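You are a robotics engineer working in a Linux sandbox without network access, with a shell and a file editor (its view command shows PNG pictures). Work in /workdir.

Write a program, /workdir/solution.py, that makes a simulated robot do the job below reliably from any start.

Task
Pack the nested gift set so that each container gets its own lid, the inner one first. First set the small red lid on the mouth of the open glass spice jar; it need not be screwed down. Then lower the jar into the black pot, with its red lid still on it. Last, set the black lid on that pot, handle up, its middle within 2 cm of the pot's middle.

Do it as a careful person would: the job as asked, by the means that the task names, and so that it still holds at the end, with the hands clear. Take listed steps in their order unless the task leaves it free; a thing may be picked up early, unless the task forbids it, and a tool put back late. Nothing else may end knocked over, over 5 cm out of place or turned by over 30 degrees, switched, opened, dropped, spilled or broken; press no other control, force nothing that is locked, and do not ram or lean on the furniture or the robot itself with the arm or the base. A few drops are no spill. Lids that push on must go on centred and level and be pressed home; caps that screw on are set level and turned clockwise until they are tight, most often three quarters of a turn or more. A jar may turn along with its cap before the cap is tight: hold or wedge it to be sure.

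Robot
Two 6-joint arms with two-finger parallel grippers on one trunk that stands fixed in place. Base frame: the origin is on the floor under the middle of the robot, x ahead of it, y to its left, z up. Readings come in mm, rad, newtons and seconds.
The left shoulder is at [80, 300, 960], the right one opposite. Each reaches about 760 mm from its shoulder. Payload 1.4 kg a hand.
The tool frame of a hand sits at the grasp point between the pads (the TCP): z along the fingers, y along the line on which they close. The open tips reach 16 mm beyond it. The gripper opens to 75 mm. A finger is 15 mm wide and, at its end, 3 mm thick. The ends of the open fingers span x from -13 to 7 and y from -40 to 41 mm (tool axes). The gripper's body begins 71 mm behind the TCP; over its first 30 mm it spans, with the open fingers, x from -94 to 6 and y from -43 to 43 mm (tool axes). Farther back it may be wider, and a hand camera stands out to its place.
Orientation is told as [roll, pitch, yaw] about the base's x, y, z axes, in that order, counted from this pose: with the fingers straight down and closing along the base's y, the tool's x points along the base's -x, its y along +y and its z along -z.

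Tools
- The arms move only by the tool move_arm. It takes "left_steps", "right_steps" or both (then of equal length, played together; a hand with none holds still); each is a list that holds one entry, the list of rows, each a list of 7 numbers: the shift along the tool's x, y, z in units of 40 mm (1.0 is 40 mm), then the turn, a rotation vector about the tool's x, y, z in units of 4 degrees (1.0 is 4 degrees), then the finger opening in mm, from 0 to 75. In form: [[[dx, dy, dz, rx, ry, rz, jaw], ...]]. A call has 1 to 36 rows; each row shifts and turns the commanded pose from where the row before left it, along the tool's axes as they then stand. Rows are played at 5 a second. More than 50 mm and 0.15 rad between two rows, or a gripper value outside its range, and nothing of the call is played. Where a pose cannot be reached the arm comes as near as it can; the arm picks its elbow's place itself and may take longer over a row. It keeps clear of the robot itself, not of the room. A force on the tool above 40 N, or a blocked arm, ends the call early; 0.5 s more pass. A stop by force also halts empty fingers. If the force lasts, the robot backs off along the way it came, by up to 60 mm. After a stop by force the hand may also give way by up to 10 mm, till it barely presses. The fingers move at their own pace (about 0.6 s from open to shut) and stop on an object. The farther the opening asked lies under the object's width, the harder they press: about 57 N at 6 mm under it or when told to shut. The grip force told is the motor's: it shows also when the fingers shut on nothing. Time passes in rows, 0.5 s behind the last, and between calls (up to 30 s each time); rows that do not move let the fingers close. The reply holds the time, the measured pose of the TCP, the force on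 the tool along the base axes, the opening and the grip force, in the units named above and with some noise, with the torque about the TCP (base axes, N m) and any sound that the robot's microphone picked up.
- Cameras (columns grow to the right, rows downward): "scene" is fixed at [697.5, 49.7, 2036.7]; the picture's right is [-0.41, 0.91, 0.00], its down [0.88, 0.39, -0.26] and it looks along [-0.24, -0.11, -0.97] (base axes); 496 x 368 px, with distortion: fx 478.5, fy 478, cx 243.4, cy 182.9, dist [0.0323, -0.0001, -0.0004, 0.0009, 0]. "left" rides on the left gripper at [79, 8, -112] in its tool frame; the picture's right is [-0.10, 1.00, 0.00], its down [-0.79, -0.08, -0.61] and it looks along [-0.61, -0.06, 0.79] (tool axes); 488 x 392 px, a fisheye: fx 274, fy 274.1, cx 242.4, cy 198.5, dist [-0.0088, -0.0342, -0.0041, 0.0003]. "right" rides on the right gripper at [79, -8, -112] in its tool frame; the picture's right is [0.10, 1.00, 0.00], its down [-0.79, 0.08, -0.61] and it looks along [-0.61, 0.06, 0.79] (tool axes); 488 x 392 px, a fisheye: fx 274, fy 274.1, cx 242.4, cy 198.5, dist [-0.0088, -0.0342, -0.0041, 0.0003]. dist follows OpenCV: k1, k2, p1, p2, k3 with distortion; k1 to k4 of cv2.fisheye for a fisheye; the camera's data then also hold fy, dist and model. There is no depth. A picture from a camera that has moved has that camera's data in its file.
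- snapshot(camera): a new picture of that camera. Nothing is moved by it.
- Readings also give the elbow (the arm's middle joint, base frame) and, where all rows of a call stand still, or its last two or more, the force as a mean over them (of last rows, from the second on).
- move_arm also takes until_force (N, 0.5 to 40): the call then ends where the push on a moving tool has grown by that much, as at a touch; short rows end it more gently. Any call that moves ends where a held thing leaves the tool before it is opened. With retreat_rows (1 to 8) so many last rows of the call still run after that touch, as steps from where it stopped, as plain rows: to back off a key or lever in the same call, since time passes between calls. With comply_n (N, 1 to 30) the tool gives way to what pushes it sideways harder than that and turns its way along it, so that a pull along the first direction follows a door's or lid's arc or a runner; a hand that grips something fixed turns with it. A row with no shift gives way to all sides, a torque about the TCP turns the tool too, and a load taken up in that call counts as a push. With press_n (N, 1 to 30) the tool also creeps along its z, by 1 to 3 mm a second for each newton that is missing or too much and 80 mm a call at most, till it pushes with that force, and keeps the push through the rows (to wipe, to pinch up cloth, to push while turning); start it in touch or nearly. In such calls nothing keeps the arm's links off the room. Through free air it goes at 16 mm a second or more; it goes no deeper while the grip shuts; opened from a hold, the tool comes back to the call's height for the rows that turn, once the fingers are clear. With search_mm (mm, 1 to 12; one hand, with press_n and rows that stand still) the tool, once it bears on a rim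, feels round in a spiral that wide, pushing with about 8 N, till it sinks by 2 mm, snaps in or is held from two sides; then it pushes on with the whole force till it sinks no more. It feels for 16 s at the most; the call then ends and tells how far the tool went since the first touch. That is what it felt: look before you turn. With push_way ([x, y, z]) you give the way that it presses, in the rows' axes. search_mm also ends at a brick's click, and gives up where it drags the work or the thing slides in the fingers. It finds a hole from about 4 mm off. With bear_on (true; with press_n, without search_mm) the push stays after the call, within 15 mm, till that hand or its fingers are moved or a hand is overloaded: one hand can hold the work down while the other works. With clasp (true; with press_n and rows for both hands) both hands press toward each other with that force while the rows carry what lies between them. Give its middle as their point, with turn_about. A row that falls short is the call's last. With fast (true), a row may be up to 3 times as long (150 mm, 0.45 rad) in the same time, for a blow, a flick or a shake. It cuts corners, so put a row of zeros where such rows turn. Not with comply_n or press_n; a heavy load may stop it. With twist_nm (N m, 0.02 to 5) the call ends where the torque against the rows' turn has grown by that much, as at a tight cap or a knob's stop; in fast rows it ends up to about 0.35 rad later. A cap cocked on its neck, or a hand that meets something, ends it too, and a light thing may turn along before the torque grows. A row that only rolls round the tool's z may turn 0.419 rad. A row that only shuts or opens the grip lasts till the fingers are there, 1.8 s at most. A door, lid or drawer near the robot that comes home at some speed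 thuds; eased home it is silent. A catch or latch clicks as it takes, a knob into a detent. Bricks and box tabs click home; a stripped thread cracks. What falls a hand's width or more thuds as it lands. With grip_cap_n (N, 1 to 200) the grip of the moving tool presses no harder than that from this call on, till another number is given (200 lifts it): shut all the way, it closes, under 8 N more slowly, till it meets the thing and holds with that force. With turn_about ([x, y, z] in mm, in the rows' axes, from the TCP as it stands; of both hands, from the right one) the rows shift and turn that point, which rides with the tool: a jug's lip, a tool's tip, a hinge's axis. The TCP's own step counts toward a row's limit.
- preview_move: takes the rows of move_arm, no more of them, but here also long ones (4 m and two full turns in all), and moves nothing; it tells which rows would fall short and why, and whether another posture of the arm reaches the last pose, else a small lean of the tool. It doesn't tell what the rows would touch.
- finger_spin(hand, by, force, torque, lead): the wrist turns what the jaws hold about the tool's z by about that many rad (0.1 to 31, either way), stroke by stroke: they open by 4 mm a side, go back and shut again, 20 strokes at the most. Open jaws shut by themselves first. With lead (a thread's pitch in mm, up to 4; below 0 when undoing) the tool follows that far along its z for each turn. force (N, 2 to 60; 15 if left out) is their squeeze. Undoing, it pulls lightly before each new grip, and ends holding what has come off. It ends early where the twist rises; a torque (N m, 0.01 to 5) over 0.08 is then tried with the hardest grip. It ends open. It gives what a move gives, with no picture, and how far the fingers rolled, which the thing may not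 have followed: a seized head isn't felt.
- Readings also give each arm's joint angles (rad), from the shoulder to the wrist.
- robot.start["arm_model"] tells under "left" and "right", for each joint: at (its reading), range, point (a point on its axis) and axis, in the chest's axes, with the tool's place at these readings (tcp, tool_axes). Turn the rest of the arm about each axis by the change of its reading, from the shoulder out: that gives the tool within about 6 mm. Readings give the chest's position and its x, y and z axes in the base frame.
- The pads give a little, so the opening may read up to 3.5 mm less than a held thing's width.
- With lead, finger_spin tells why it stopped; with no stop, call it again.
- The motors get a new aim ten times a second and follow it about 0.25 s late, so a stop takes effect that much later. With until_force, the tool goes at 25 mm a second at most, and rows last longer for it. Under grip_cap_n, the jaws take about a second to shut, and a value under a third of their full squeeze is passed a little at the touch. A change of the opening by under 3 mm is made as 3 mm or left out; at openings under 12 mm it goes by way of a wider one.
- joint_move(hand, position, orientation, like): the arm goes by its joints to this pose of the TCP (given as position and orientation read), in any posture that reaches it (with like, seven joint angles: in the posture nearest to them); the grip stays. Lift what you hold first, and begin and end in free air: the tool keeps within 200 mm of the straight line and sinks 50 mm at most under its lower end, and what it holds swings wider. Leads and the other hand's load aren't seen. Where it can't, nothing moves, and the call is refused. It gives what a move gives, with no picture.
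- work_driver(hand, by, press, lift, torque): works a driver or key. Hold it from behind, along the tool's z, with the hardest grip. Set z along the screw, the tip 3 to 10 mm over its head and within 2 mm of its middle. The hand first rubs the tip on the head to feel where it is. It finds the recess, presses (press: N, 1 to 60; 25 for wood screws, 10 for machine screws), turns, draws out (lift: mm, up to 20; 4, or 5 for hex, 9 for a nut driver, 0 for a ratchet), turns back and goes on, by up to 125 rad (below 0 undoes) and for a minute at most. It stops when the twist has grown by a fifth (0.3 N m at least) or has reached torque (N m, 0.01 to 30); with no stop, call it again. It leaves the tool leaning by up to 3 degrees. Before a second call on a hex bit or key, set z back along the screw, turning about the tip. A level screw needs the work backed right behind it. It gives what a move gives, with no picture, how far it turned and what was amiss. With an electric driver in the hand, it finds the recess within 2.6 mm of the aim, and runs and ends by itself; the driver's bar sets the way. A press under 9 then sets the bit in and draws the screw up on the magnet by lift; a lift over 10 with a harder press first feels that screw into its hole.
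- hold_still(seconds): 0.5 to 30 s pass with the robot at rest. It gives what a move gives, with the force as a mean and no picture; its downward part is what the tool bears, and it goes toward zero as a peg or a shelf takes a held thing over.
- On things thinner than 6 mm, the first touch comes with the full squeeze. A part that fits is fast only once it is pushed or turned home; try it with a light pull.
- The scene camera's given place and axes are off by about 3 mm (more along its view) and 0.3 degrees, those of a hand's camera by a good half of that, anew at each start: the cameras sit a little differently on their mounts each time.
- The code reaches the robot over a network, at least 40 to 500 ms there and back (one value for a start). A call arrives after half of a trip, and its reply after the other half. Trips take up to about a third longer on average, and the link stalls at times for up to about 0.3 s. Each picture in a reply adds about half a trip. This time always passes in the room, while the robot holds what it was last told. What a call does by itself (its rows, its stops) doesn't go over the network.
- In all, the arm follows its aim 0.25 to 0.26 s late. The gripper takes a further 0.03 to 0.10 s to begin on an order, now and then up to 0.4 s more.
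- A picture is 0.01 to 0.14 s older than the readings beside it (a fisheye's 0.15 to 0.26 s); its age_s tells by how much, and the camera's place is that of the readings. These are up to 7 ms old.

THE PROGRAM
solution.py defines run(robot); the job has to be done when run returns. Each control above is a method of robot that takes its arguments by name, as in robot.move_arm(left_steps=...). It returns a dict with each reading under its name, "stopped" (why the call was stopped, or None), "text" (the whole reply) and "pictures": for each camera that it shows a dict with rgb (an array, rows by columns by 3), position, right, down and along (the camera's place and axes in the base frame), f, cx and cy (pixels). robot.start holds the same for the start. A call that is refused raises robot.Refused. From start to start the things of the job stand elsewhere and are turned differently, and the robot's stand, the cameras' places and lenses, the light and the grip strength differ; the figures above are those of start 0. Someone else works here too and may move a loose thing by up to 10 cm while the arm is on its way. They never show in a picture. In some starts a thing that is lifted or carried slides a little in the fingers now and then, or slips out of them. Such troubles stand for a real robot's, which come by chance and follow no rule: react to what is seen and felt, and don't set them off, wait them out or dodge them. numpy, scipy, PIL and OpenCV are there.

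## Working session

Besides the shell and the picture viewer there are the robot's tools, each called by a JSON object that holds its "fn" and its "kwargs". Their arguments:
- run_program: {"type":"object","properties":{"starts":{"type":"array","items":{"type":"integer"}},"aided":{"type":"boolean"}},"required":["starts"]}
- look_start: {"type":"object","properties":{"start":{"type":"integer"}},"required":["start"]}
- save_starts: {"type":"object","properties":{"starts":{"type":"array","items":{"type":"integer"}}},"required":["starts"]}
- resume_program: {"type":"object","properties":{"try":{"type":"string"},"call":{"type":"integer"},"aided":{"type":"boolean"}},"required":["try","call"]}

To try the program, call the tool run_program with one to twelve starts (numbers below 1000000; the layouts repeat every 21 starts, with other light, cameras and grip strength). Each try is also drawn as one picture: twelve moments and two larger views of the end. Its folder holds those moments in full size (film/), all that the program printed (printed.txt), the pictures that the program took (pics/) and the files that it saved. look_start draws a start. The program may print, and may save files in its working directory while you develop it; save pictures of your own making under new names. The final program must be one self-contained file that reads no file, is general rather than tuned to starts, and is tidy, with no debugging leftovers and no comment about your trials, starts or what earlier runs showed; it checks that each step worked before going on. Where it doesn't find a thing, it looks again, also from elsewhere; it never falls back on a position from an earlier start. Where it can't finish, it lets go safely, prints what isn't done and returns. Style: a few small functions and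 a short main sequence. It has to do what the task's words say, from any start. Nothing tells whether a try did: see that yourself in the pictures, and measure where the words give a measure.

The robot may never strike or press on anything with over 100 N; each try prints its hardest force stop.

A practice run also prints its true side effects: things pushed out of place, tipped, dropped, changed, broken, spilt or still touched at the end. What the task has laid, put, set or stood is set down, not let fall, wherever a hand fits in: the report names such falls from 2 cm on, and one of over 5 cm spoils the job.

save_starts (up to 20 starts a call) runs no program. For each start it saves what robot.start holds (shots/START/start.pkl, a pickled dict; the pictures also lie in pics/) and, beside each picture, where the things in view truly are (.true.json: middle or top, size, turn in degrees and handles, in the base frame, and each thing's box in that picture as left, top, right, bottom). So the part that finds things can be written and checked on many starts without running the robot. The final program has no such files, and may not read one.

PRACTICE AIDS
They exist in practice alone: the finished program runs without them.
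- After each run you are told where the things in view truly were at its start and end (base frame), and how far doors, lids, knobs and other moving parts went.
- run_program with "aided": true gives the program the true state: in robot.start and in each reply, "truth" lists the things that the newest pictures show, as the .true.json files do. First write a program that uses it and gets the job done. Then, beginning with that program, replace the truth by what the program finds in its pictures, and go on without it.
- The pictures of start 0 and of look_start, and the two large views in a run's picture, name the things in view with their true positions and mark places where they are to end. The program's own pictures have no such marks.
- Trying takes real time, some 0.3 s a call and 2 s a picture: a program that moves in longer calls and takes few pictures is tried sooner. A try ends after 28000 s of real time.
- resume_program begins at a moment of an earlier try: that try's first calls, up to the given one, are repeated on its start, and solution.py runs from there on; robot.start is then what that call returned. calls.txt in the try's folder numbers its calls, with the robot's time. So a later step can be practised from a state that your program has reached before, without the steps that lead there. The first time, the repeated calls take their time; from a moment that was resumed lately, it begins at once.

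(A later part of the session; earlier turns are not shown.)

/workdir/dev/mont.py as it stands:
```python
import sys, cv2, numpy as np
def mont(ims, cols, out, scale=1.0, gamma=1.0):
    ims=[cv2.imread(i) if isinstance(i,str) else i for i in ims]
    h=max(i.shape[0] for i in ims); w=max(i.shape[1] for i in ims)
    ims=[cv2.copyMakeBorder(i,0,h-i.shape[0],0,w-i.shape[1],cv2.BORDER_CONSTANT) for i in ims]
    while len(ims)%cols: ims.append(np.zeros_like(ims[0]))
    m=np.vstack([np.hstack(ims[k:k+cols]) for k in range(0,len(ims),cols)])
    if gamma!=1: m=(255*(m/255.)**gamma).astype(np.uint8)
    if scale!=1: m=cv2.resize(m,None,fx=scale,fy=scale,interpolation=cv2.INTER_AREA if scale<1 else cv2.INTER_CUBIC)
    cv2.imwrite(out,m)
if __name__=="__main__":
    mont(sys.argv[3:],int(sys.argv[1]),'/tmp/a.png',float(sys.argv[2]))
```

```bash
cd /workdir; cut -c1-220 runs/011_start4/notes.txt
```

```text
[0] == next_step
[9]   look left  [-4.1 -1.3  8.4] [ 0.3 -2.5 -1.5]
[9]   look right  [-4.3 -9.5 -1.1] [-2.3  0.3  1.4]
[9]   fit the pot 3 [474.   10.4 914.1] moved [-1.   0.4  0.1] lean [-0. -0.] q 0.77 | err [ 2.  -5.6  0.1] tilt 0
[9]   find the pot True [67 93 93] next 1.33
[9]   fit the black lid 3 [601.7 294.8 914.1] moved [-3.3 -0.2  0.1] lean [-0. -0.] q 0.72 | err [ 4.7 -4.2  0.1] tilt 0
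[9]   find the black lid True [98 99 44] next 0.85
[9]   fit the red lid 3 [ 510.8 -275.4  913.9] moved [ 0.8 -0.4 -0.1] lean [ 0.1 -0.9] q 0.97 | err [ 0.8 -5.4 -0.1] tilt 0
[9]   find the red lid True [85 98 99] next 1.17
[9]   fit the jar 2 [ 639.1 -193.2  914. ] moved [-0.9  1.8 -0. ] lean [ 0. -0.] q 0.43 | err [ 4.1 -5.2 -0. ] tilt 0
[9]   find the jar True [ 1 62] next 0.25
[9] == fetch_jar
[9]   aim the jar [43.2 10.4] bearing 10.44 (35,) 123.00
[13]   look right  [2.6 2.6 1.4] [-0.3 -0.3 -0. ]
[13]   fit the jar 1 [ 637.5 -193.5  914. ] moved [-1.6 -0.3 -0. ] lean [ 0. -0.] q 0.89 | err [ 2.5 -5.5 -0. ] tilt 0
[17]   settle right [ 632.2 -194.5 1011.8] [43.2 10.4] miss [-0.1  0.3  1. ] [-0.  -0.5 -0.3] tilt 43.16 lag [-1.7  4.1  9.3 -7.3 -3.3 -2.3] 
[18]   look right  [-1.5  1.1 -3.8] [-0.1  0.6  0.2]
[18]   fit the jar 1 [ 637.5 -193.3  914.2] moved [-0.   0.2  0.2] lean [ 0. -0.] q 0.69 | err [ 2.5 -5.3  0.2] tilt 0
[24]   sink right [ 632.1 -194.3  990. ] [43.2 10.4] miss [ 0.5  0.  -3.3] [-0.   1.1  0.2] tilt 43.16 lag [ -2.   -8.7  36.4 -30.1  -3.8  -4.1] -3.29
[25]   look right  [ 0.5 -0.8 -2.4] [-0.   0.2 -0.1]
[25]   fit the jar 1 [ 637.3 -193.8  914.5] moved [-0.3 -0.6  0.3] lean [ 0. -0.] q 0.61 | err [ 2.3 -5.8  0.5] tilt 0
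[26]   grip right 0.00 -> 42.00
[26]   hold [43.6  0.  54.9] 42.01
[27]   settle right [ 633. -195. 1012.] [42.  10.4] miss [ 0.2 -0.6 -2.8] [ 0.  -0.1 -0. ] tilt 42.01 lag [ -2.   -8.7  36.4 -30.1  -3.8  -4.1] 
[33]   settle right [ 535.2 -400.9 1012. ] [ 42. -12.] miss [-7.7 -1.4 -1.6] [-0.   1.8 -0.3] tilt 42.01 lag [ -4.1  -2.7 -15.3  26.9   9.7  -5.6] 
[34]   look right  [-1.6  0.7  1.7] [ 0.3 -0.3  0. ]
[34]   fit the jar 1 [ 528.3 -402.1  942. ] moved [0. 0. 0.] lean [ 1.5 -0.3] q 0.00 | err [ 1.3 -9.1 26. ] tilt 0
[34] TROUBLE the jar has slipped
[34] == let_go
[35]   grip right 56.20 -> 56.00
[36] == let_go
[36] == next_step
[42]   look left  [-0.4  0.2 -0.6] [-0.   0.1  0. ]
[42]   look right  [-1.3 -2.6  2.5] [-0.3 -0.3 -0.3]
[42]   fit the pot 3 [473.9  10.6 914.2] moved [-1.1  0.6  0.2] lean [-0. -0.] q 0.73 | err [ 1.9 -5.4  0.2] tilt 0
[42]   find the pot True [67 94 92] next 1.35
[42]   fit the black lid 3 [601.9 294.9 914.2] moved [-3.1 -0.1  0.2] lean [-0. -0.] q 0.74 | err [ 4.9 -4.1  0.2] tilt 0
[42]   find the black lid True [98 99 48] next 0.74
[42]   fit the red lid 3 [ 510.5 -275.4  914. ] moved [ 0.5 -0.4 -0. ] lean [ 0.  -0.6] q 0.96 | err [ 0.5 -5.4 -0. ] tilt 0
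[42]   find the red lid True [85 97 99] next 1.22
[42]   fit the jar 2 [ 527.5 -399.1  914. ] moved [-2.5  0.9 -0. ] lean [-0. -0.] q 0.90 | err [ 0.5 -6.1 -0. ] tilt 0
[42]   find the jar True [51 66] next 0.25
[42] == cap_jar
[42]   aim the red lid [33.   3.1] bearing 3.11 (33,) -90.00
[46]   look right  [-0.1  0.5 -1.7] [-0.   0.1  0.1]
[46]   fit the red lid 1 [ 510.4 -275.4  914.1] moved [-0.1  0.   0.1] lean [ 0.  -0.6] q 1.00 | err [ 0.4 -5.4  0.1] tilt 0
[49]   settle right [ 507.7 -275.5  956.3] [33.   3.1] miss [-0.8 -0.1  0.1] [0. 0. 0.] tilt 33.00 lag [ -0.5   9.3 -12.8   2.2   0.3  -0.1] 
[50]   look right  [-0.   1.1 -0. ] [-0.  -0.1  0.2]
[50]   fit the red lid 1 [ 508.3 -275.5  915.7] moved [-2.1 -0.1  1.6] lean [ 0.  -0.6] q 1.00 | err [-1.7 -5.5  1.7] tilt 0
[63]   sink right [ 505.6 -275.6  935.9] [33.   3.1] miss [0.4 0.  0.8] [-0.   0.1  0. ] tilt 33.00 lag [  0.9   5.5 -10.9  12.5   3.1  -0. ] 0.78
[64]   look right  [ 0.1 -0.2 -0.3] [-0.   0.1 -0.1]
[64]   fit the red lid 1 [ 507.7 -275.5  915.7] moved [-0.5 -0.   0. ] lean [ 0.  -0.6] q 0.98 | err [-2.3 -5.5  1.7] tilt 0
[65]   grip right 0.00 -> 38.00
[65]   hold [ 9.3  0.  16.2] 33.06
[66]   settle right [ 506.7 -275.9 1062.7] [33.1  3.1] miss [-2.1 -0.7  1.6] [-0.  -0.1 -0. ] tilt 33.06 lag [  0.9   5.5 -10.9  12.5   3.1  -0. ] 
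[68]   look right  [-0.1  1.2  0.2] [0.3 0.  0.1]
[68]   fit the red lid 1 [ 449.7 -379.  1042.3] moved [0.4 2.4 0.2] lean [2.2 0.2] q 0.92 | err [-4.3 -5.   3.3] tilt 1
[68]   hold [ 9.3  2.4 16. ] 34.04 w 38.00
[68]   fit the jar 1 [ 528.  -399.1  914. ] moved [0.5 0.  0. ] lean [-0. -0.] q 0.75 | err [ 1.  -6.1 -0. ] tilt 0
[69]   settle right [ 526.3 -401.2 1054.4] [ 34. -12.] miss [-1.6 -0.2  2.3] [-0.2  0.1 -0.4] tilt 34.04 lag [  0.9   5.5 -10.9  12.5   3.1  -0. ] 
[70]   look right  [ 0.7 -0.6  0.3] [0. 0. 0.]
[70]   fit the red lid 1 [ 527.1 -399.9 1038.5] moved [ 0.1 -0.  -0.1] lean [-0.4  0.5] q 0.91 | err [-3.9 -5.9  2.5] tilt 1
[70]   hold [ 9.3  2.4 16.1] 33.42 w 38.00
[70]   fit the jar 1 [ 527.6 -399.1  914. ] moved [-0.4  0.   0. ] lean [-0. -0.] q 0.77 | err [ 0.6 -6.1 -0. ] tilt 0
[82]   sink right [ 526.4 -401.2 1019. ] [ 33.4 -12. ] miss [-3.6  0.6 17.2] [-0.1 -0.  -0.2] tilt 33.62 lag [  2.5 -15.9  24.4  -9.2  -3.7   0.7] 16.78
[84]   settle right [ 528.8 -401.7 1054.5] [ 33.4 -12. ] miss [-0.7  0.4  0.7] [ 0.  -0.2  0.3] tilt 33.42 lag [ 2.7 -1.1  6.9 -2.9 -3.6  0.7] 
[85]   look right  [-0.1 -0.2  0.2] [ 0.   0.  -0.1]
[85]   fit the red lid 1 [ 529.6 -399.4 1036.9] moved [-0.2 -0.   0.1] lean [0.1 0.3] q 0.94 | err [-4.4 -5.4  2.9] tilt 1
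[85]   hold [ 9.4  2.4 16. ] 33.60 w 38.00
[85]   fit the jar 1 [ 527.7 -399.1  914. ] moved [ 0.1 -0.1  0. ] lean [-0. -0.] q 0.74 | err [ 0.7 -6.1 -0. ] tilt 0
[97]   sink right [ 528.9 -401.7 1019. ] [ 33.6 -12. ] miss [-2.8  0.1 20.3] [-0.  -0.5  0. ] tilt 33.54 lag [  2.8 -13.   26.2 -13.8   1.6   2.1] 16.53
[98]   settle right [ 524.  -400.6 1054.5] [ 33.6 -12. ] miss [-2.1  0.5  0.8] [-0.1 -0.3 -0.1] tilt 33.60 lag [  2.8 -13.   26.2 -13.8   1.6   2.1] 
[99]   look right  [ 0.1 -0.5 -0. ] [ 0.1  0.  -0. ]
[99]   fit the red lid 1 [ 523.7 -398.6 1036.6] moved [ 0.1 -0.1 -0.1] lean [-0.1  0.8] q 0.97 | err [-4.3 -5.6  2.6] tilt 1
[99]   hold [ 9.3  2.3 16.1] 33.61 w 38.00
[99]   fit the jar 1 [ 527.8 -399.1  914. ] moved [ 0. -0.  0.] lean [-0. -0.] q 0.74 | err [ 0.8 -6.1 -0. ] tilt 0
[113]   sink right [ 523.9 -400.6 1019. ] [ 33.6 -12. ] miss [-5.1  0.9 16.4] [0.  0.4 0. ] tilt 33.60 lag [ 5.4 -4.9  8.3  8.9  5.1  1.1] 16.52
[115]   settle right [ 531.3 -402.1 1054.5] [ 33.6 -12. ] miss [-2.   0.9  0.3] [0.1 0.4 0. ] tilt 33.61 lag [ 4.7  5.1 -3.4  8.6  4.6  0.6] 
[116]   look right  [-0.1 -1.1  0.1] [-0.1 -0.  -0.1]
[116]   fit the red lid 1 [ 530.7 -400.3 1036.4] moved [-0.   0.1  0. ] lean [0.6 0.5] q 0.94 | err [-3.3 -5.3  2.4] tilt 0
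[116]   hold [ 9.3  2.4 16.1] 33.63 w 38.00
[116]   fit the jar 1 [ 527.9 -399.2  914. ] moved [ 0.1 -0.   0. ] lean [-0. -0.] q 0.79 | err [ 0.9 -6.2  0. ] tilt 0
[127]   sink right [ 531.3 -402.2 1019. ] [ 33.6 -12. ] miss [-2.1  0.7 18. ] [-0.1 -0.2  0.1] tilt 33.62 lag [  6.4 -13.7  30.8 -19.6   2.5   4.3] 17.05
[129]   settle right [ 521.5 -400.1 1054.5] [ 33.6 -12. ] miss [-0.5  0.2  2.1] [-0.1 -0.1  0.1] tilt 33.63 lag [  6.7  -6.8 -10.8  10.    2.7   5.1] 
[130]   look right  [-0.2  0.2 -0.3] [ 0.   0.1 -0. ]
[130]   fit the red lid 1 [ 522.4 -397.7 1037.7] moved [ 0.  -0.1 -0. ] lean [0.2 0.8] q 0.97 | err [-3.6 -5.7  2.7] tilt 1
[130]   hold [ 9.3  2.3 16.1] 33.76 w 38.00
[130]   fit the jar 1 [ 527.8 -399.1  914. ] moved [-0.1  0.   0. ] lean [-0. -0.] q 0.77 | err [ 0.8 -6.1  0. ] tilt 0
[145]   sink right [ 521.5 -400.1 1019. ] [ 33.8 -12. ] miss [-1.6  1.  16.4] [-0.  -0.5 -0.1] tilt 33.74 lag [  5.3  -6.5 -10.9   8.8   2.7   3.5] 16.46
[145] TROUBLE the red lid doesn't go on the jar
[145] == let_go
[148]   settle right [ 520.  -399.1 1095.6] [ 33.8 -12. ] miss [-0.7 -0.6 -2.3] [ 0.1  0.3 -0.3] tilt 33.76 lag [ 5.8 -2.9  9.7 -7.4  1.8  2. ] 
[153]   settle right [ 506.7 -277.9  954.3] [33.8  3.1] miss [-1.1  0.4 -1.3] [-0.   0.3  0. ] tilt 33.76 lag [  5.6   0.9 -11.5   0.8   0.7   1.2] 
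[171]   sink right [ 506.7 -277.9  932.8] [33.8  3.1] miss [ 1.6 -0.3  2.4] [ 0.1 -0.6 -0.1] tilt 33.76 lag [  4.1   0.7 -18.6  25.8   0.3   2.6] 2.14
[172]   grip right 62.00 -> 62.10
[173] == let_go
[173] == next_step
[179]   look left  [0.1 0.1 0.2] [-0.  -0.1  0.1]
[179]   look right  [-0.7  0.7  1.7] [-0.2 -0.3  0.2]
[179]   fit the pot 3 [474.2  10.4 914.2] moved [-0.8  0.4  0.2] lean [-0. -0.] q 0.73 | err [ 2.2 -5.6  0.2] tilt 0
[179]   find the pot True [67 93 91] next 1.33
[179]   fit the black lid 3 [601.7 294.9 914.1] moved [-3.3 -0.1  0.1] lean [-0. -0.] q 0.74 | err [ 4.7 -4.1  0.1] tilt 0
[179]   find the black lid True [98 99 48] next 0.73
[179]   fit the red lid 3 [ 513.4 -274.5  913.8] moved [-1.6  0.5 -0.2] lean [-0.3 -1.5] q 0.97 | err [ 0.4 -5.5 -0.2] tilt 0
[179]   find the red lid True [ 81  96 100] next 1.27
[179]   fit the jar 2 [ 527.8 -399.4  914. ] moved [-2.2  0.6 -0. ] lean [-0. -0.] q 0.92 | err [ 0.8 -6.4 -0. ] tilt 0
[179]   find the jar True [52 66] next 0.26
[179] == cap_jar
[179]   aim the red lid [33.   3.2] bearing 3.21 (33,) -90.00
[183]   look right  [-0.2 -0.2 -1.8] [-0.2  0.1 -0.1]
[183]   fit the red lid 1 [ 513.3 -274.4  913.9] moved [-0.2  0.1  0.1] lean [-0.3 -1.5] q 1.00 | err [ 0.3 -5.4 -0.1] tilt 0
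[186]   settle right [ 510.6 -274.5  956.1] [33.   3.2] miss [-1.5 -1.6  0.8] [-0.   0.2 -0.1] tilt 33.00 lag [  3.4  10.1 -12.2   0.    1.6   1.9] 
[187]   look right  [0.4 0.2 0.4] [-0.  -0.1  0. ]
[187]   fit the red lid 1 [ 511.2 -274.5  915.6] moved [-2.1 -0.1  1.7] lean [-0.3 -1.5] q 0.99 | err [-1.8 -5.5  1.6] tilt 0
[199]   sink right [ 508.4 -274.6  935.8] [33.   3.2] miss [-0.1 -0.1 -0. ] [ 0.1 -0.3 -0.2] tilt 33.00 lag [ 5.4  4.  -5.5  3.2  2.   5.7] -0.02
[200]   look right  [ 0.4 -0.1 -0.4] [-0.   0.1 -0. ]
[200]   fit the red lid 1 [ 510.7 -274.4  915.5] moved [-0.4  0.1 -0. ] lean [-0.3 -1.5] q 0.93 | err [-2.3 -5.4  1.5] tilt 0
[201]   grip right 0.00 -> 38.00
[201]   hold [ 9.3  0.  17.2] 33.18
[202]   settle right [ 509.1 -274.8 1063.5] [33.2  3.2] miss [-0.8 -0.4  1.6] [ 0.  -0.2 -0.2] tilt 33.18 lag [ 5.4  4.  -5.5  3.2  2.   5.7] 
[204]   look right  [-0.4  1.9  0.1] [ 0.2 -0.1  0.1]
[204]   fit the red lid 1 [ 449.1 -377.7 1042.6] moved [-0.5  2.6  0.6] lean [ 2.5 -0.1] q 0.94 | err [-3.9 -4.7  3.6] tilt 2
[204]   hold [ 9.9  2.4 16.2] 34.83 w 38.00
[204]   fit the jar 1 [ 528. -399.  914.] moved [0.1 0.3 0. ] lean [-0. -0.] q 0.78 | err [ 1. -6. -0.] tilt 0
[205]   settle right [ 526.3 -401.2 1054.9] [ 34.8 -12. ] miss [-0.6  1.1  2.6] [ 0.  -0.1 -0.5] tilt 34.83 lag [ 5.4  4.  -5.5  3.2  2.   5.7] 
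[206]   look right  [ 0.2 -0.   0.4] [0.2 0.1 0.1]
[206]   fit the red lid 1 [ 527.1 -397.8 1039.3] moved [-0.5  0.2  0.3] lean [-0.6 -0.4] q 0.88 | err [-4.9 -4.8  3.3] tilt 1
[206]   hold [10.1  2.5 15.6] 34.34 w 38.00
[206]   fit the jar 1 [ 527.8 -399.1  914. ] moved [-0.2 -0.1  0. ] lean [-0. -0.] q 0.66 | err [ 0.8 -6.1 -0. ] tilt 0
[218]   sink right [ 527.  -401.4 1019.1] [ 34.3 -12. ] miss [-2.3  0.2 21. ] [-0.2 -0.6  0. ] tilt 34.50 lag [  4.5 -11.   21.2 -18.7   0.9   4.9] 16.90
[220]   settle right [ 529.4 -401.9 1054.6] [ 34.3 -12. ] miss [ 0.  -0.7  1.5] [-0.1 -0.5  0.1] tilt 34.34 lag [  4.6  -1.    9.9 -12.9   0.9   5.3] 
[221]   look right  [ 0.7 -0.1  0. ] [ 0.   0.  -0.1]
[221]   fit the red lid 1 [ 531.3 -400.5 1037.5] moved [ 0. -0. -0.] lean [-0.4 -0.1] q 0.90 | err [-3.7 -5.5  3.5] tilt 1
[221]   hold [10.1  2.5 15.7] 34.39 w 38.00
[221]   fit the jar 1 [ 528.  -399.3  914. ] moved [ 0.3 -0.2  0. ] lean [-0. -0.] q 0.58 | err [ 1.  -6.3 -0. ] tilt 0
[232]   sink right [ 529.4 -401.9 1019.1] [ 34.4 -12. ] miss [-1.9  0.5 18.4] [-0.1 -0.4 -0. ] tilt 34.37 lag [  6.2 -18.   38.6 -32.3   0.2   5.9] 16.79
[236]   settle right [ 524.5 -400.8 1054.6] [ 34.4 -12. ] miss [-0.8 -0.1  1.2] [-0.1 -0.3  0. ] tilt 34.39 lag [  5.4   1.8   7.1 -10.3  -1.5   4.8] 
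[237]   look right  [ 0.2 -0.6  0.2] [ 0.   0.1 -0. ]
[237]   fit the red lid 1 [ 524.8 -399.3 1037.4] moved [-0.2 -0.   0.1] lean [0.1 0.1] q 0.91 | err [-4.2 -5.3  3.4] tilt 1
[237]   hold [10.2  2.4 15.5] 34.64 w 38.00
[237]   fit the jar 1 [ 528.  -399.3  914. ] moved [-0.1 -0.  -0. ] lean [-0. -0.] q 0.77 | err [ 1.  -6.3 -0. ] tilt 0
[248]   sink right [ 524.6 -400.8 1019.1] [ 34.6 -12. ] miss [-2.   1.2 18.1] [ 0.1 -0.1  0.2] tilt 34.54 lag [  5.9 -13.9  32.  -24.4   1.8   5.1] 17.00
[249]   settle right [ 531.9 -402.4 1054.6] [ 34.6 -12. ] miss [-1.8  0.2  0.2] [ 0.  -0.6  0.1] tilt 34.64 lag [  5.9 -13.9  32.  -24.4   1.8   5.1] 
[250]   look right  [-0.3 -0.2  0.3] [-0.  -0.1  0. ]
[250]   fit the red lid 1 [ 531.  -400.1 1036.4] moved [ 0.1  0.1 -0. ] lean [-1.  -0.2] q 0.90 | err [-4.  -6.1  3.4] tilt 1
[250]   hold [10.1  2.5 15.6] 34.40 w 38.00
[250]   fit the jar 1 [ 527.9 -399.2  914. ] moved [-0.   0.2  0. ] lean [-0.  -0.1] q 0.67 | err [ 0.9 -6.2 -0. ] tilt 0
[262]   sink right [ 531.9 -402.4 1019.1] [ 34.4 -12. ] miss [-3.1  0.7 16.9] [-0.1 -0.1 -0. ] tilt 34.47 lag [ 6.3 -9.  20.6 -8.6  3.6  6.2] 16.98
[264]   settle right [ 522.1 -400.4 1054.6] [ 34.4 -12. ] miss [-1.8 -0.6  1.7] [ 0.1 -0.  -0.1] tilt 34.40 lag [  7.4  -1.2 -10.5   7.8   4.1   6.6] 
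[265]   look right  [ 0.1  0.4 -0.4] [0.  0.1 0. ]
[265]   fit the red lid 1 [ 521.8 -398.4 1037. ] moved [ 0.4 -0.2 -0.3] lean [0.2 0.7] q 0.96 | err [-4.2 -5.4  3. ] tilt 1
[265]   hold [ 9.9  2.4 16.1] 34.31 w 38.00
[265]   fit the jar 1 [ 528.  -399.3  914. ] moved [ 0.1 -0.2  0. ] lean [-0.  -0.1] q 0.69 | err [ 1.  -6.3 -0. ] tilt 0
[285]   sink right [ 521.7 -400.1 1019.4] [ 34.3 -12. ] miss [-2.2  0.4  4.7] [-0.  -0.2  0.1] tilt 34.31 lag [ 6.2 -3.2 -4.9 -2.2  3.2  1.8] 4.54
[286]   grip right 62.00 -> 61.80
[287] == next_step
[293]   look left  [ 0.  -0.   0.2] [-0.  -0.1 -0. ]
[293]   look right  [-1.1 -2.1  1.2] [-0.2 -0.3 -0.3]
[293]   fit the pot 3 [474.2  10.3 914.1] moved [-0.8  0.3  0.1] lean [-0. -0.] q 0.73 | err [ 2.2 -5.7  0.1] tilt 0
[293]   find the pot True [67 93 91] next 1.33
[293]   fit the black lid 3 [601.7 294.9 914.1] moved [-3.3 -0.1  0.1] lean [-0. -0.] q 0.74 | err [ 4.7 -4.1  0.1] tilt 0
[293]   find the black lid True [98 99 46] next 0.73
[293]   fit the red lid 3 [ 525.4 -398.9 1003. ] moved [ 0.4  1.1 -1. ] lean [-1.6 -1.3] q 0.99 | err [ 0.4 -5.9  1. ] tilt 0
[293]   find the red lid True [77 89 85] next 1.22
[293]   fit the jar 2 [ 526.2 -399.   914. ] moved [ 1.2  1.  -0. ] lean [-0. -0.] q 0.89 | err [ 1.2 -6.  -0. ] tilt 0
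[293]   find the jar True [51 56] next 0
[293] == pack_jar
[293]   aim the jar [ 33. -12.] bearing -12.00 (33,) 96.00
[297]   look right  [-0.4  2.  -1.8] [0.3 0.2 0.3]
[297]   fit the jar 1 [ 526.6 -399.   914. ] moved [ 0.4 -0.   0. ] lean [-0. -0.] q 0.86 | err [ 1.6 -6.   0. ] tilt 0
[300]   settle right [ 522.3 -398.1 1012.7] [ 33. -12.] miss [-1.3 -0.7  0.9] [-0.1  0.1  0.2] tilt 33.00 lag [  2.8  10.9 -14.2   1.6   1.6   3.1] 
[301]   look right  [ 0.3 -0.9  0.4] [-0.  -0.2 -0.1]
[301]   fit the jar 1 [ 526.3 -398.9  914.3] moved [-0.3  0.   0.3] lean [-0. -0.] q 0.79 | err [ 1.3 -5.9  0.3] tilt 0
[310]   sink right [ 522. -398.  991.] [ 33. -12.] miss [ 0.1 -0.4  0.2] [ 0.1  0.5 -0.2] tilt 33.00 lag [ 9.5 -1.6  5.4 -9.9  8.   8.5] 0.22
[311]   look right  [-0.3 -0.2 -0.8] [-0.   0.1 -0.1]
[311]   fit the jar 1 [ 525.8 -398.6  914.9] moved [-0.5  0.3  0.6] lean [-0. -0.] q 0.78 | err [ 0.8 -5.6  0.9] tilt 0
[312]   grip right 0.00 -> 41.20
[312]   hold [36.7  0.  64.3] 32.50
[314]   settle right [ 522. -399. 1146.] [ 32.5 -12. ] miss [-1.   0.7  0.1] [ 0.1  0.7 -0.3] tilt 42.38 lag [  9.4  19.  -46.9  12.5   6.9   7.2] 
[321]   settle right [ 451.3   -6.8 1146.1] [32.5 36.8] miss [-1.  -0.5  3.2] [ 0.  0. -0.] tilt 45.53 lag [  6.8  25.2 -80.1  17.4   5.6   0.1] 
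[324]   look left  [-0.  0. -0.] [-0.  -0.1 -0. ]
[324]   look right  [ 3.6 -0.7 -1.9] [-0.8 -0.2  0.2]
[324]   fit the jar 1 [ 466.     3.3 1077.6] moved [-4.3  0.1  1.5] lean [-12.4  -8.7] q 0.77 | err [10.  -2.7  9.6] tilt 12
[324]   hold [38.1  2.6 60.8] 29.93 w 41.20
[324]   fit the pot 2 [474.6   9.9 914.1] moved [ 0.5 -0.4  0. ] lean [-0. -0.] q 0.67 | err [ 2.6 -6.1  0.1] tilt 0
[351]   sink right [ 492.7   20.1 1010.8] [29.9 36.8] miss [ 0.7 -0.3  0.6] [ 0.5 -0.6  0.1] tilt 32.75 lag [  0.4 -16.5  32.3 -51.    0.   -1.6] 0.56
[360]   sink right [492.7  20.1 989.3] [29.9 36.8] miss [-0.2 -0.3  8.9] [-0.   0.3 -0.1] tilt 31.33 lag [  2.7   3.2  -8.8 -17.4   1.4   5.3] 7.76
[361]   grip right 64.90 -> 65.00
[362] == next_step
[368]   look left  [-0.1  0.   0. ] [-0. -0. -0.]
[368]   look right  [-1.1  1.1  2.8] [ 0.4 -0.4 -0.2]
[368]   fit the pot 3 [474.   10.6 914.2] moved [-1.   0.6  0.2] lean [-0. -0.] q 0.75 | err [ 2.  -5.4  0.2] tilt 0
[368]   find the pot True [69 94 91] next 1.39
[368]   fit the black lid 3 [601.7 294.8 914.1] moved [-3.3 -0.2  0.1] lean [-0. -0.] q 0.74 | err [ 4.7 -4.2  0.1] tilt 0
[368]   find the black lid True [98 99 57] next 0.77
[368]   fit the red lid 3 [ 490.4   23.4 1009.3] moved [ 0.4 -1.6  5.3] lean [ 0.1 -0.7] q 0.69 | err [ 2.4 -4.6  1.3] tilt 0
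[368]   find the red lid True [82 24 44] next 0.83
[368] == cover_pot
[368]   aim the black lid [45.7  9.4] bearing -0.56 (45.7421875, np.int64(9)) 1.00
[372]   look left  [-1.  -2.3 -5.2] [ 0.2  0.6 -0.1]
[372]   fit the black lid 1 [601.  294.8 914.4] moved [-0.8 -0.   0.3] lean [-0.1 -0. ] q 0.83 | err [ 4.  -4.2  0.4] tilt 0
[375]   settle left [ 598.8  294.4 1000.5] [45.7  9.4] miss [-1.3 -0.9  0.4] [0.  0.2 0.1] tilt 45.74 lag [-1.7  7.4 -6.4 -3.  -1.4 -1.5] 
[376]   look left  [-1.  -1.  -0.8] [ 0.   0.1 -0.1]
[376]   fit the black lid 1 [601.5 294.9 915.2] moved [0.5 0.1 0.8] lean [-0.1 -0. ] q 0.79 | err [ 4.5 -4.1  1.2] tilt 0
[385]   sink left [599.4 294.6 979.3] [45.7  9.4] miss [-0.5 -0.  -0.9] [ 0.   0.3 -0.1] tilt 45.74 lag [  0.6  -7.2  19.  -19.2  -1.   -2.4] -0.89
[386]   look left  [-0.2  0.6 -0.4] [ 0.1 -0.   0.1]
[386]   fit the black lid 1 [601.4 294.8 915.4] moved [-0.1 -0.1  0.2] lean [-0.1 -0. ] q 0.70 | err [ 4.4 -4.2  1.4] tilt 0
[387]   grip left 0.00 -> 11.90
[387]   hold [43.5  0.  45.5] 45.69
[390]   settle left [ 600.2  294.3 1149.9] [45.7  9.4] miss [-0.9  0.1 -2.5] [-0.1  0.8 -0.1] tilt 56.08 lag [  0.6  12.8 -57.2  24.9   0.9  -2.4] 
[392]   settle left [ 472.2   11.8 1150.1] [ 45.7 -35. ] miss [-0.9  1.3  2.2] [0.  0.1 0.6] tilt 49.16 lag [  2.1   9.7 -39.3  10.9   0.3  -3.4] 
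[394]   look right  [-0.8 -0.4 -0.5] [0.1 0.1 0. ]
[394]   fit the black lid 2 [ 481.3   10.  1084.8] moved [ 5.2  0.2 -4.8] lean [-3.6  3.3] q 0.48 | err [ 5.3 -5.  10.8] tilt 5
[394]   hold [44.4  3.1 51.8] 44.23 w 11.60
[394]   fit the pot 2 [475.8  13.4 914.2] moved [ 1.8  2.9 -0. ] lean [-0. -0.] q 0.47 | err [ 3.8 -2.6  0.2] tilt 0
[413]   sink left [ 470.4   13.4 1112.7] [ 44.2 -35. ] miss [-3.   2.3 10.7] [-0.1 -0.1 -0.1] tilt 44.23 lag [ -1.6   6.2 -37.8  22.7  -2.3  -1.2] 7.83
[415]   grip left 35.60 -> 35.70
[416] == next_step
[422]   look left  [0.8 0.2 3.3] [-0.1 -0.5  0.1]
[422]   look right  [-0.3 -0.7  0.2] [0.1 0.1 0. ]
[422]   fit the pot 3 [474.4  10.7 914.1] moved [ 4.4 -4.3  0.1] lean [ 0. -0.] q 0.47 | err [ 2.4 -5.3  0.1] tilt 0
[422]   find the pot True [56 65 61] next 0.76
[422]   fit the black lid 3 [673.8 130.9 914. ] moved [-1.2  5.9 -0. ] lean [ 0. -0.] q 0.15 | err [ 204.8  112.9 -132. ] tilt 3
[422]   find the black lid False [ 0 23 31] next 0.55
[422]   fit the black lid 3 [ 470.3   15.1 1050.8] moved [0.3 0.1 4.8] lean [ 1.6 -1. ] q 0.65 | err [ 1.3 -2.9  4.8] tilt 3
[422]   find the black lid True [94 70 63] next 1.03
[422] cpu 32.71
```

View /workdir/runs/011_start4/film.png

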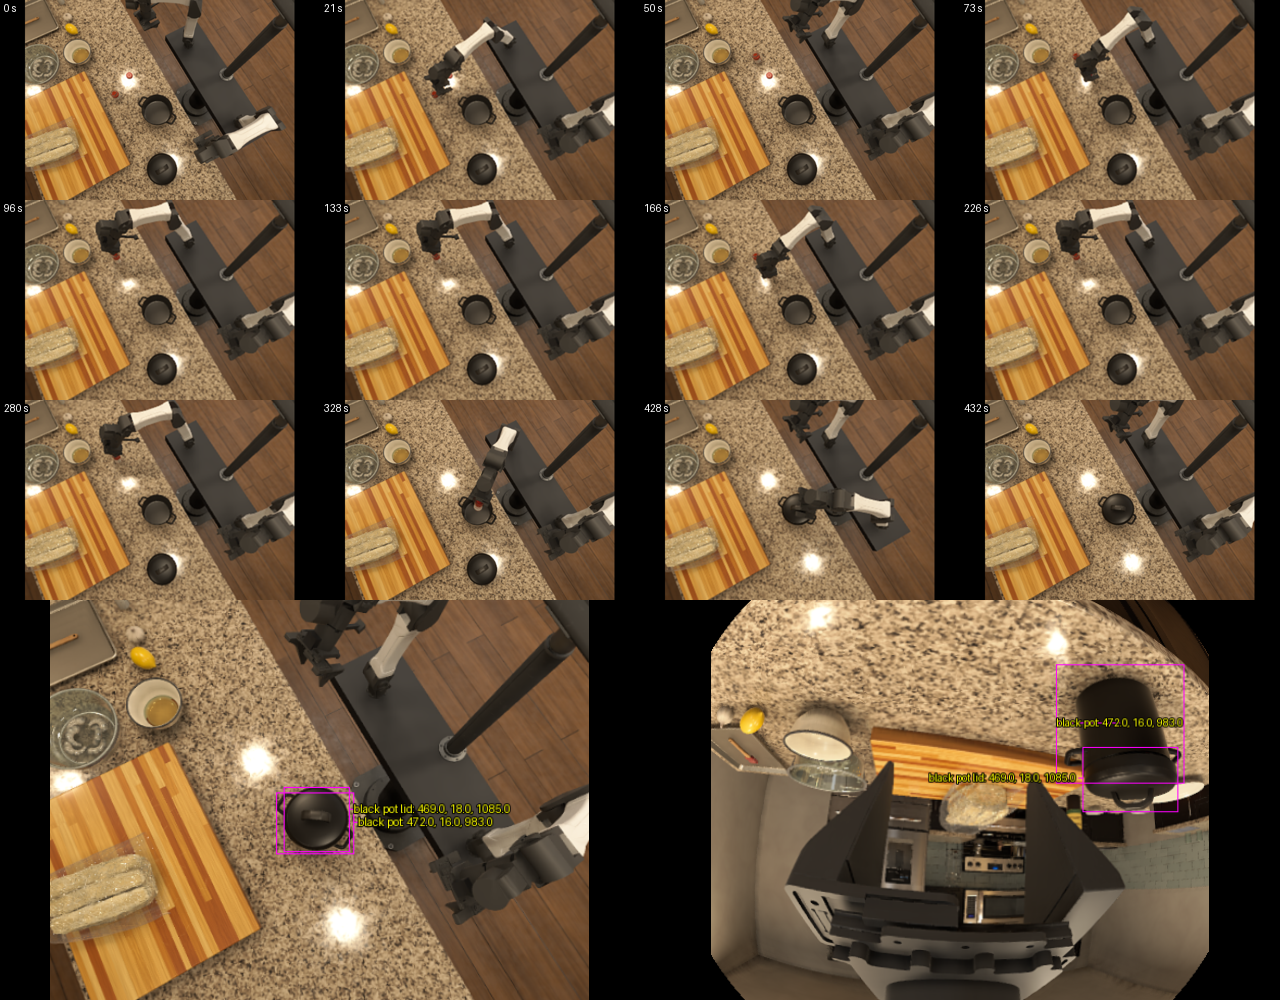

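```bash
cd /workdir; cat > dev/lg.py <<'E'
import pickle,sys,numpy as np
np.set_printoptions(precision=1,suppress=True,linewidth=200)
L,F=pickle.load(open(f'runs/{sys.argv[1]}/log.pkl','rb')); side=sys.argv[2]
for a,b in zip(sys.argv[3::2],sys.argv[4::2]):
  for i in range(int(a),int(b)+1):
    tag,r=L[i]
    if tag=='snap': print(i,'snap',list(r['pictures']),[(t['name'],t['centre'],t['tilt']) for t in r.get('truth',[])]); continue
    print(i,round(r['clock'],1),np.array(r[side+'_position']),np.degrees(r[side+'_orientation']),np.array(r[side+'_contact_force']),r[side+'_gripper_width'],r[side+'_gripper_force'],r['stopped'] or '',[l for l in r['text'].split('\n') if 'sound' in l.lower() or 'hear' in l.lower()] or '')
E
python dev/lg.py 011_start4 right 18 35 70 82 265 286; python dev/lg.py 011_start4 left 394 416; python dev/mont.py 3 1 runs/011_start4/pics/0{25,34,70}_right.png runs/011_start4/pics/324_right.png runs/011_start4/pics/39[34]*.png
```

```text
394 snap ['right'] [('lid', [488.0, 28.0, 1017.0], 0), ('black pot', [472.0, 16.0, 983.0], 0), ('black pot lid', [476.0, 15.0, 1117.0], 5)]
395 407.5 [ 480.5   16.1 1140.8] [ -0.7 -46.8 -33. ] [ 4.2 -1.7 -0.7] 11.6 49.5  
396 408.3 [ 479.3   17.  1142.5] [ -0.6 -46.5 -33.1] [ 2.5 -1.3 -0.5] 11.6 50.1  
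397 409.1 [ 480.6   16.5 1138.5] [ -0.6 -46.3 -33.1] [ 6.2 -4.   1.8] 11.6 49.5  
398 409.9 [ 478.8   17.5 1141. ] [ -0.6 -45.8 -33.1] [-1.8  1.6 -6.1] 11.6 49.8  
399 410.8 [ 480.5   16.6 1137.5] [ -0.6 -45.6 -33.1] [ 0.8 -1.5 -2.9] 11.6 50.4  
400 411.6 [ 481.7   15.5 1132.1] [ -0.6 -45.2 -33.1] [ 3.  -1.  -1.9] 11.6 49.7  
401 412.4 [ 480.3   16.  1131.4] [ -0.5 -44.3 -33.1] [ 6.7 -5.1  1.4] 11.6 49.5  
402 413.3 [ 481.2   15.  1123.8] [ -0.4 -43.6 -33.2] [10.1 -6.3  3.3] 11.6 50.5  
403 414.1 [ 480.5   16.1 1121.5] [ -0.4 -43.4 -33.2] [ 2.7 -1.3 -4.1] 11.6 50.3  
404 414.9 [ 478.1   17.6 1122.4] [ -0.4 -43.  -33.2] [ 1.4 -0.3 -5.1] 11.6 49.7  
405 415.8 [ 478.4   18.9 1122.8] [ -0.7 -42.9 -32.9] [ -8.3   6.2 -11.7] 11.6 50.5  
406 416.6 [ 478.4   17.  1120.8] [ -0.6 -43.  -33.2] [ 6.  -3.6  1.2] 11.6 49.7  
407 417.4 [ 479.8   17.  1116.1] [ -0.6 -42.7 -33.1] [ 6.8 -4.6  1.9] 11.6 50.7  
408 418.2 [ 479.7   17.  1114.9] [ -0.5 -43.  -33.1] [-4.5  3.4 -9.3] 11.6 50.5  
409 419.0 [ 479.3   16.9 1114.8] [ -0.6 -43.1 -33.1] [-1.5 -0.2 -6.2] 11.6 50.0  
410 419.8 [ 479.5   17.4 1114.7] [ -0.6 -43.2 -33.1] [ 5.2 -3.9  1.2] 11.6 50.0  
411 420.6 [ 479.2   17.2 1114.6] [ -0.6 -43.3 -33.1] [ 6.4 -4.6  1.5] 11.6 49.9  
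412 421.5 [ 479.3   17.7 1114.2] [ -0.6 -43.3 -33.1] [ 1.1 -0.6 -4.6] 11.6 50.2  
413 422.3 [ 475.4   20.4 1117.2] [ -0.6 -42.4 -33.1] [-3.6  3.  -8.9] 11.6 49.7  
414 424.3 [ 474.1   21.6 1114.6] [ -0.4 -41.4 -33.2] [-2.8  2.  -4.1] 11.6 50.2  
415 425.3 [ 475.5   19.4 1116.1] [ -0.4 -42.  -33.3] [-1.8  1.4 -1.5] 35.7 0.0  
416 427.1 [ 453.4   35.3 1145.7] [ -0.4 -42.3 -33.3] [-0.1 -0.1 -1.8] 35.7 0.1  Traceback (most recent call last):
  File "/workdir/dev/lg.py", line 7, in <module>
    if tag=='snap': print(i,'snap',list(r['pictures']),[(t['name'],t['centre'],t['tilt']) for t in r.get('truth',[])]); continue
                                                                               ~^^^^^^^^
KeyError: 'tilt'
[ WARN:0@0.011] global loadsave.cpp:275 findDecoder imread_('runs/011_start4/pics/025_right.png'): can't open/read file: check file path/integrity
[ WARN:0@0.012] global loadsave.cpp:275 findDecoder imread_('runs/011_start4/pics/034_right.png'): can't open/read file: check file path/integrity
[ WARN:0@0.012] global loadsave.cpp:275 findDecoder imread_('runs/011_start4/pics/070_right.png'): can't open/read file: check file path/integrity
[ WARN:0@0.012] global loadsave.cpp:275 findDecoder imread_('runs/011_start4/pics/324_right.png'): can't open/read file: check file path/integrity
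[ WARN:0@0.012] global loadsave.cpp:275 findDecoder imread_('runs/011_start4/pics/39[34]*.png'): can't open/read file: check file path/integrity
Traceback (most recent call last):
  File "/workdir/dev/mont.py", line 12, in <module>
    mont(sys.argv[3:],int(sys.argv[1]),'/tmp/a.png',float(sys.argv[2]))
    ~~~~^^^^^^^^^^^^^^^^^^^^^^^^^^^^^^^^^^^^^^^^^^^^^^^^^^^^^^^^^^^^^^^
  File "/workdir/dev/mont.py", line 4, in mont
    h=max(i.shape[0] for i in ims); w=max(i.shape[1] for i in ims)
  File "/workdir/dev/mont.py", line 4, in <genexpr>
    h=max(i.shape[0] for i in ims); w=max(i.shape[1] for i in ims)
          ^^^^^^^
AttributeError: 'NoneType' object has no attribute 'shape'
```

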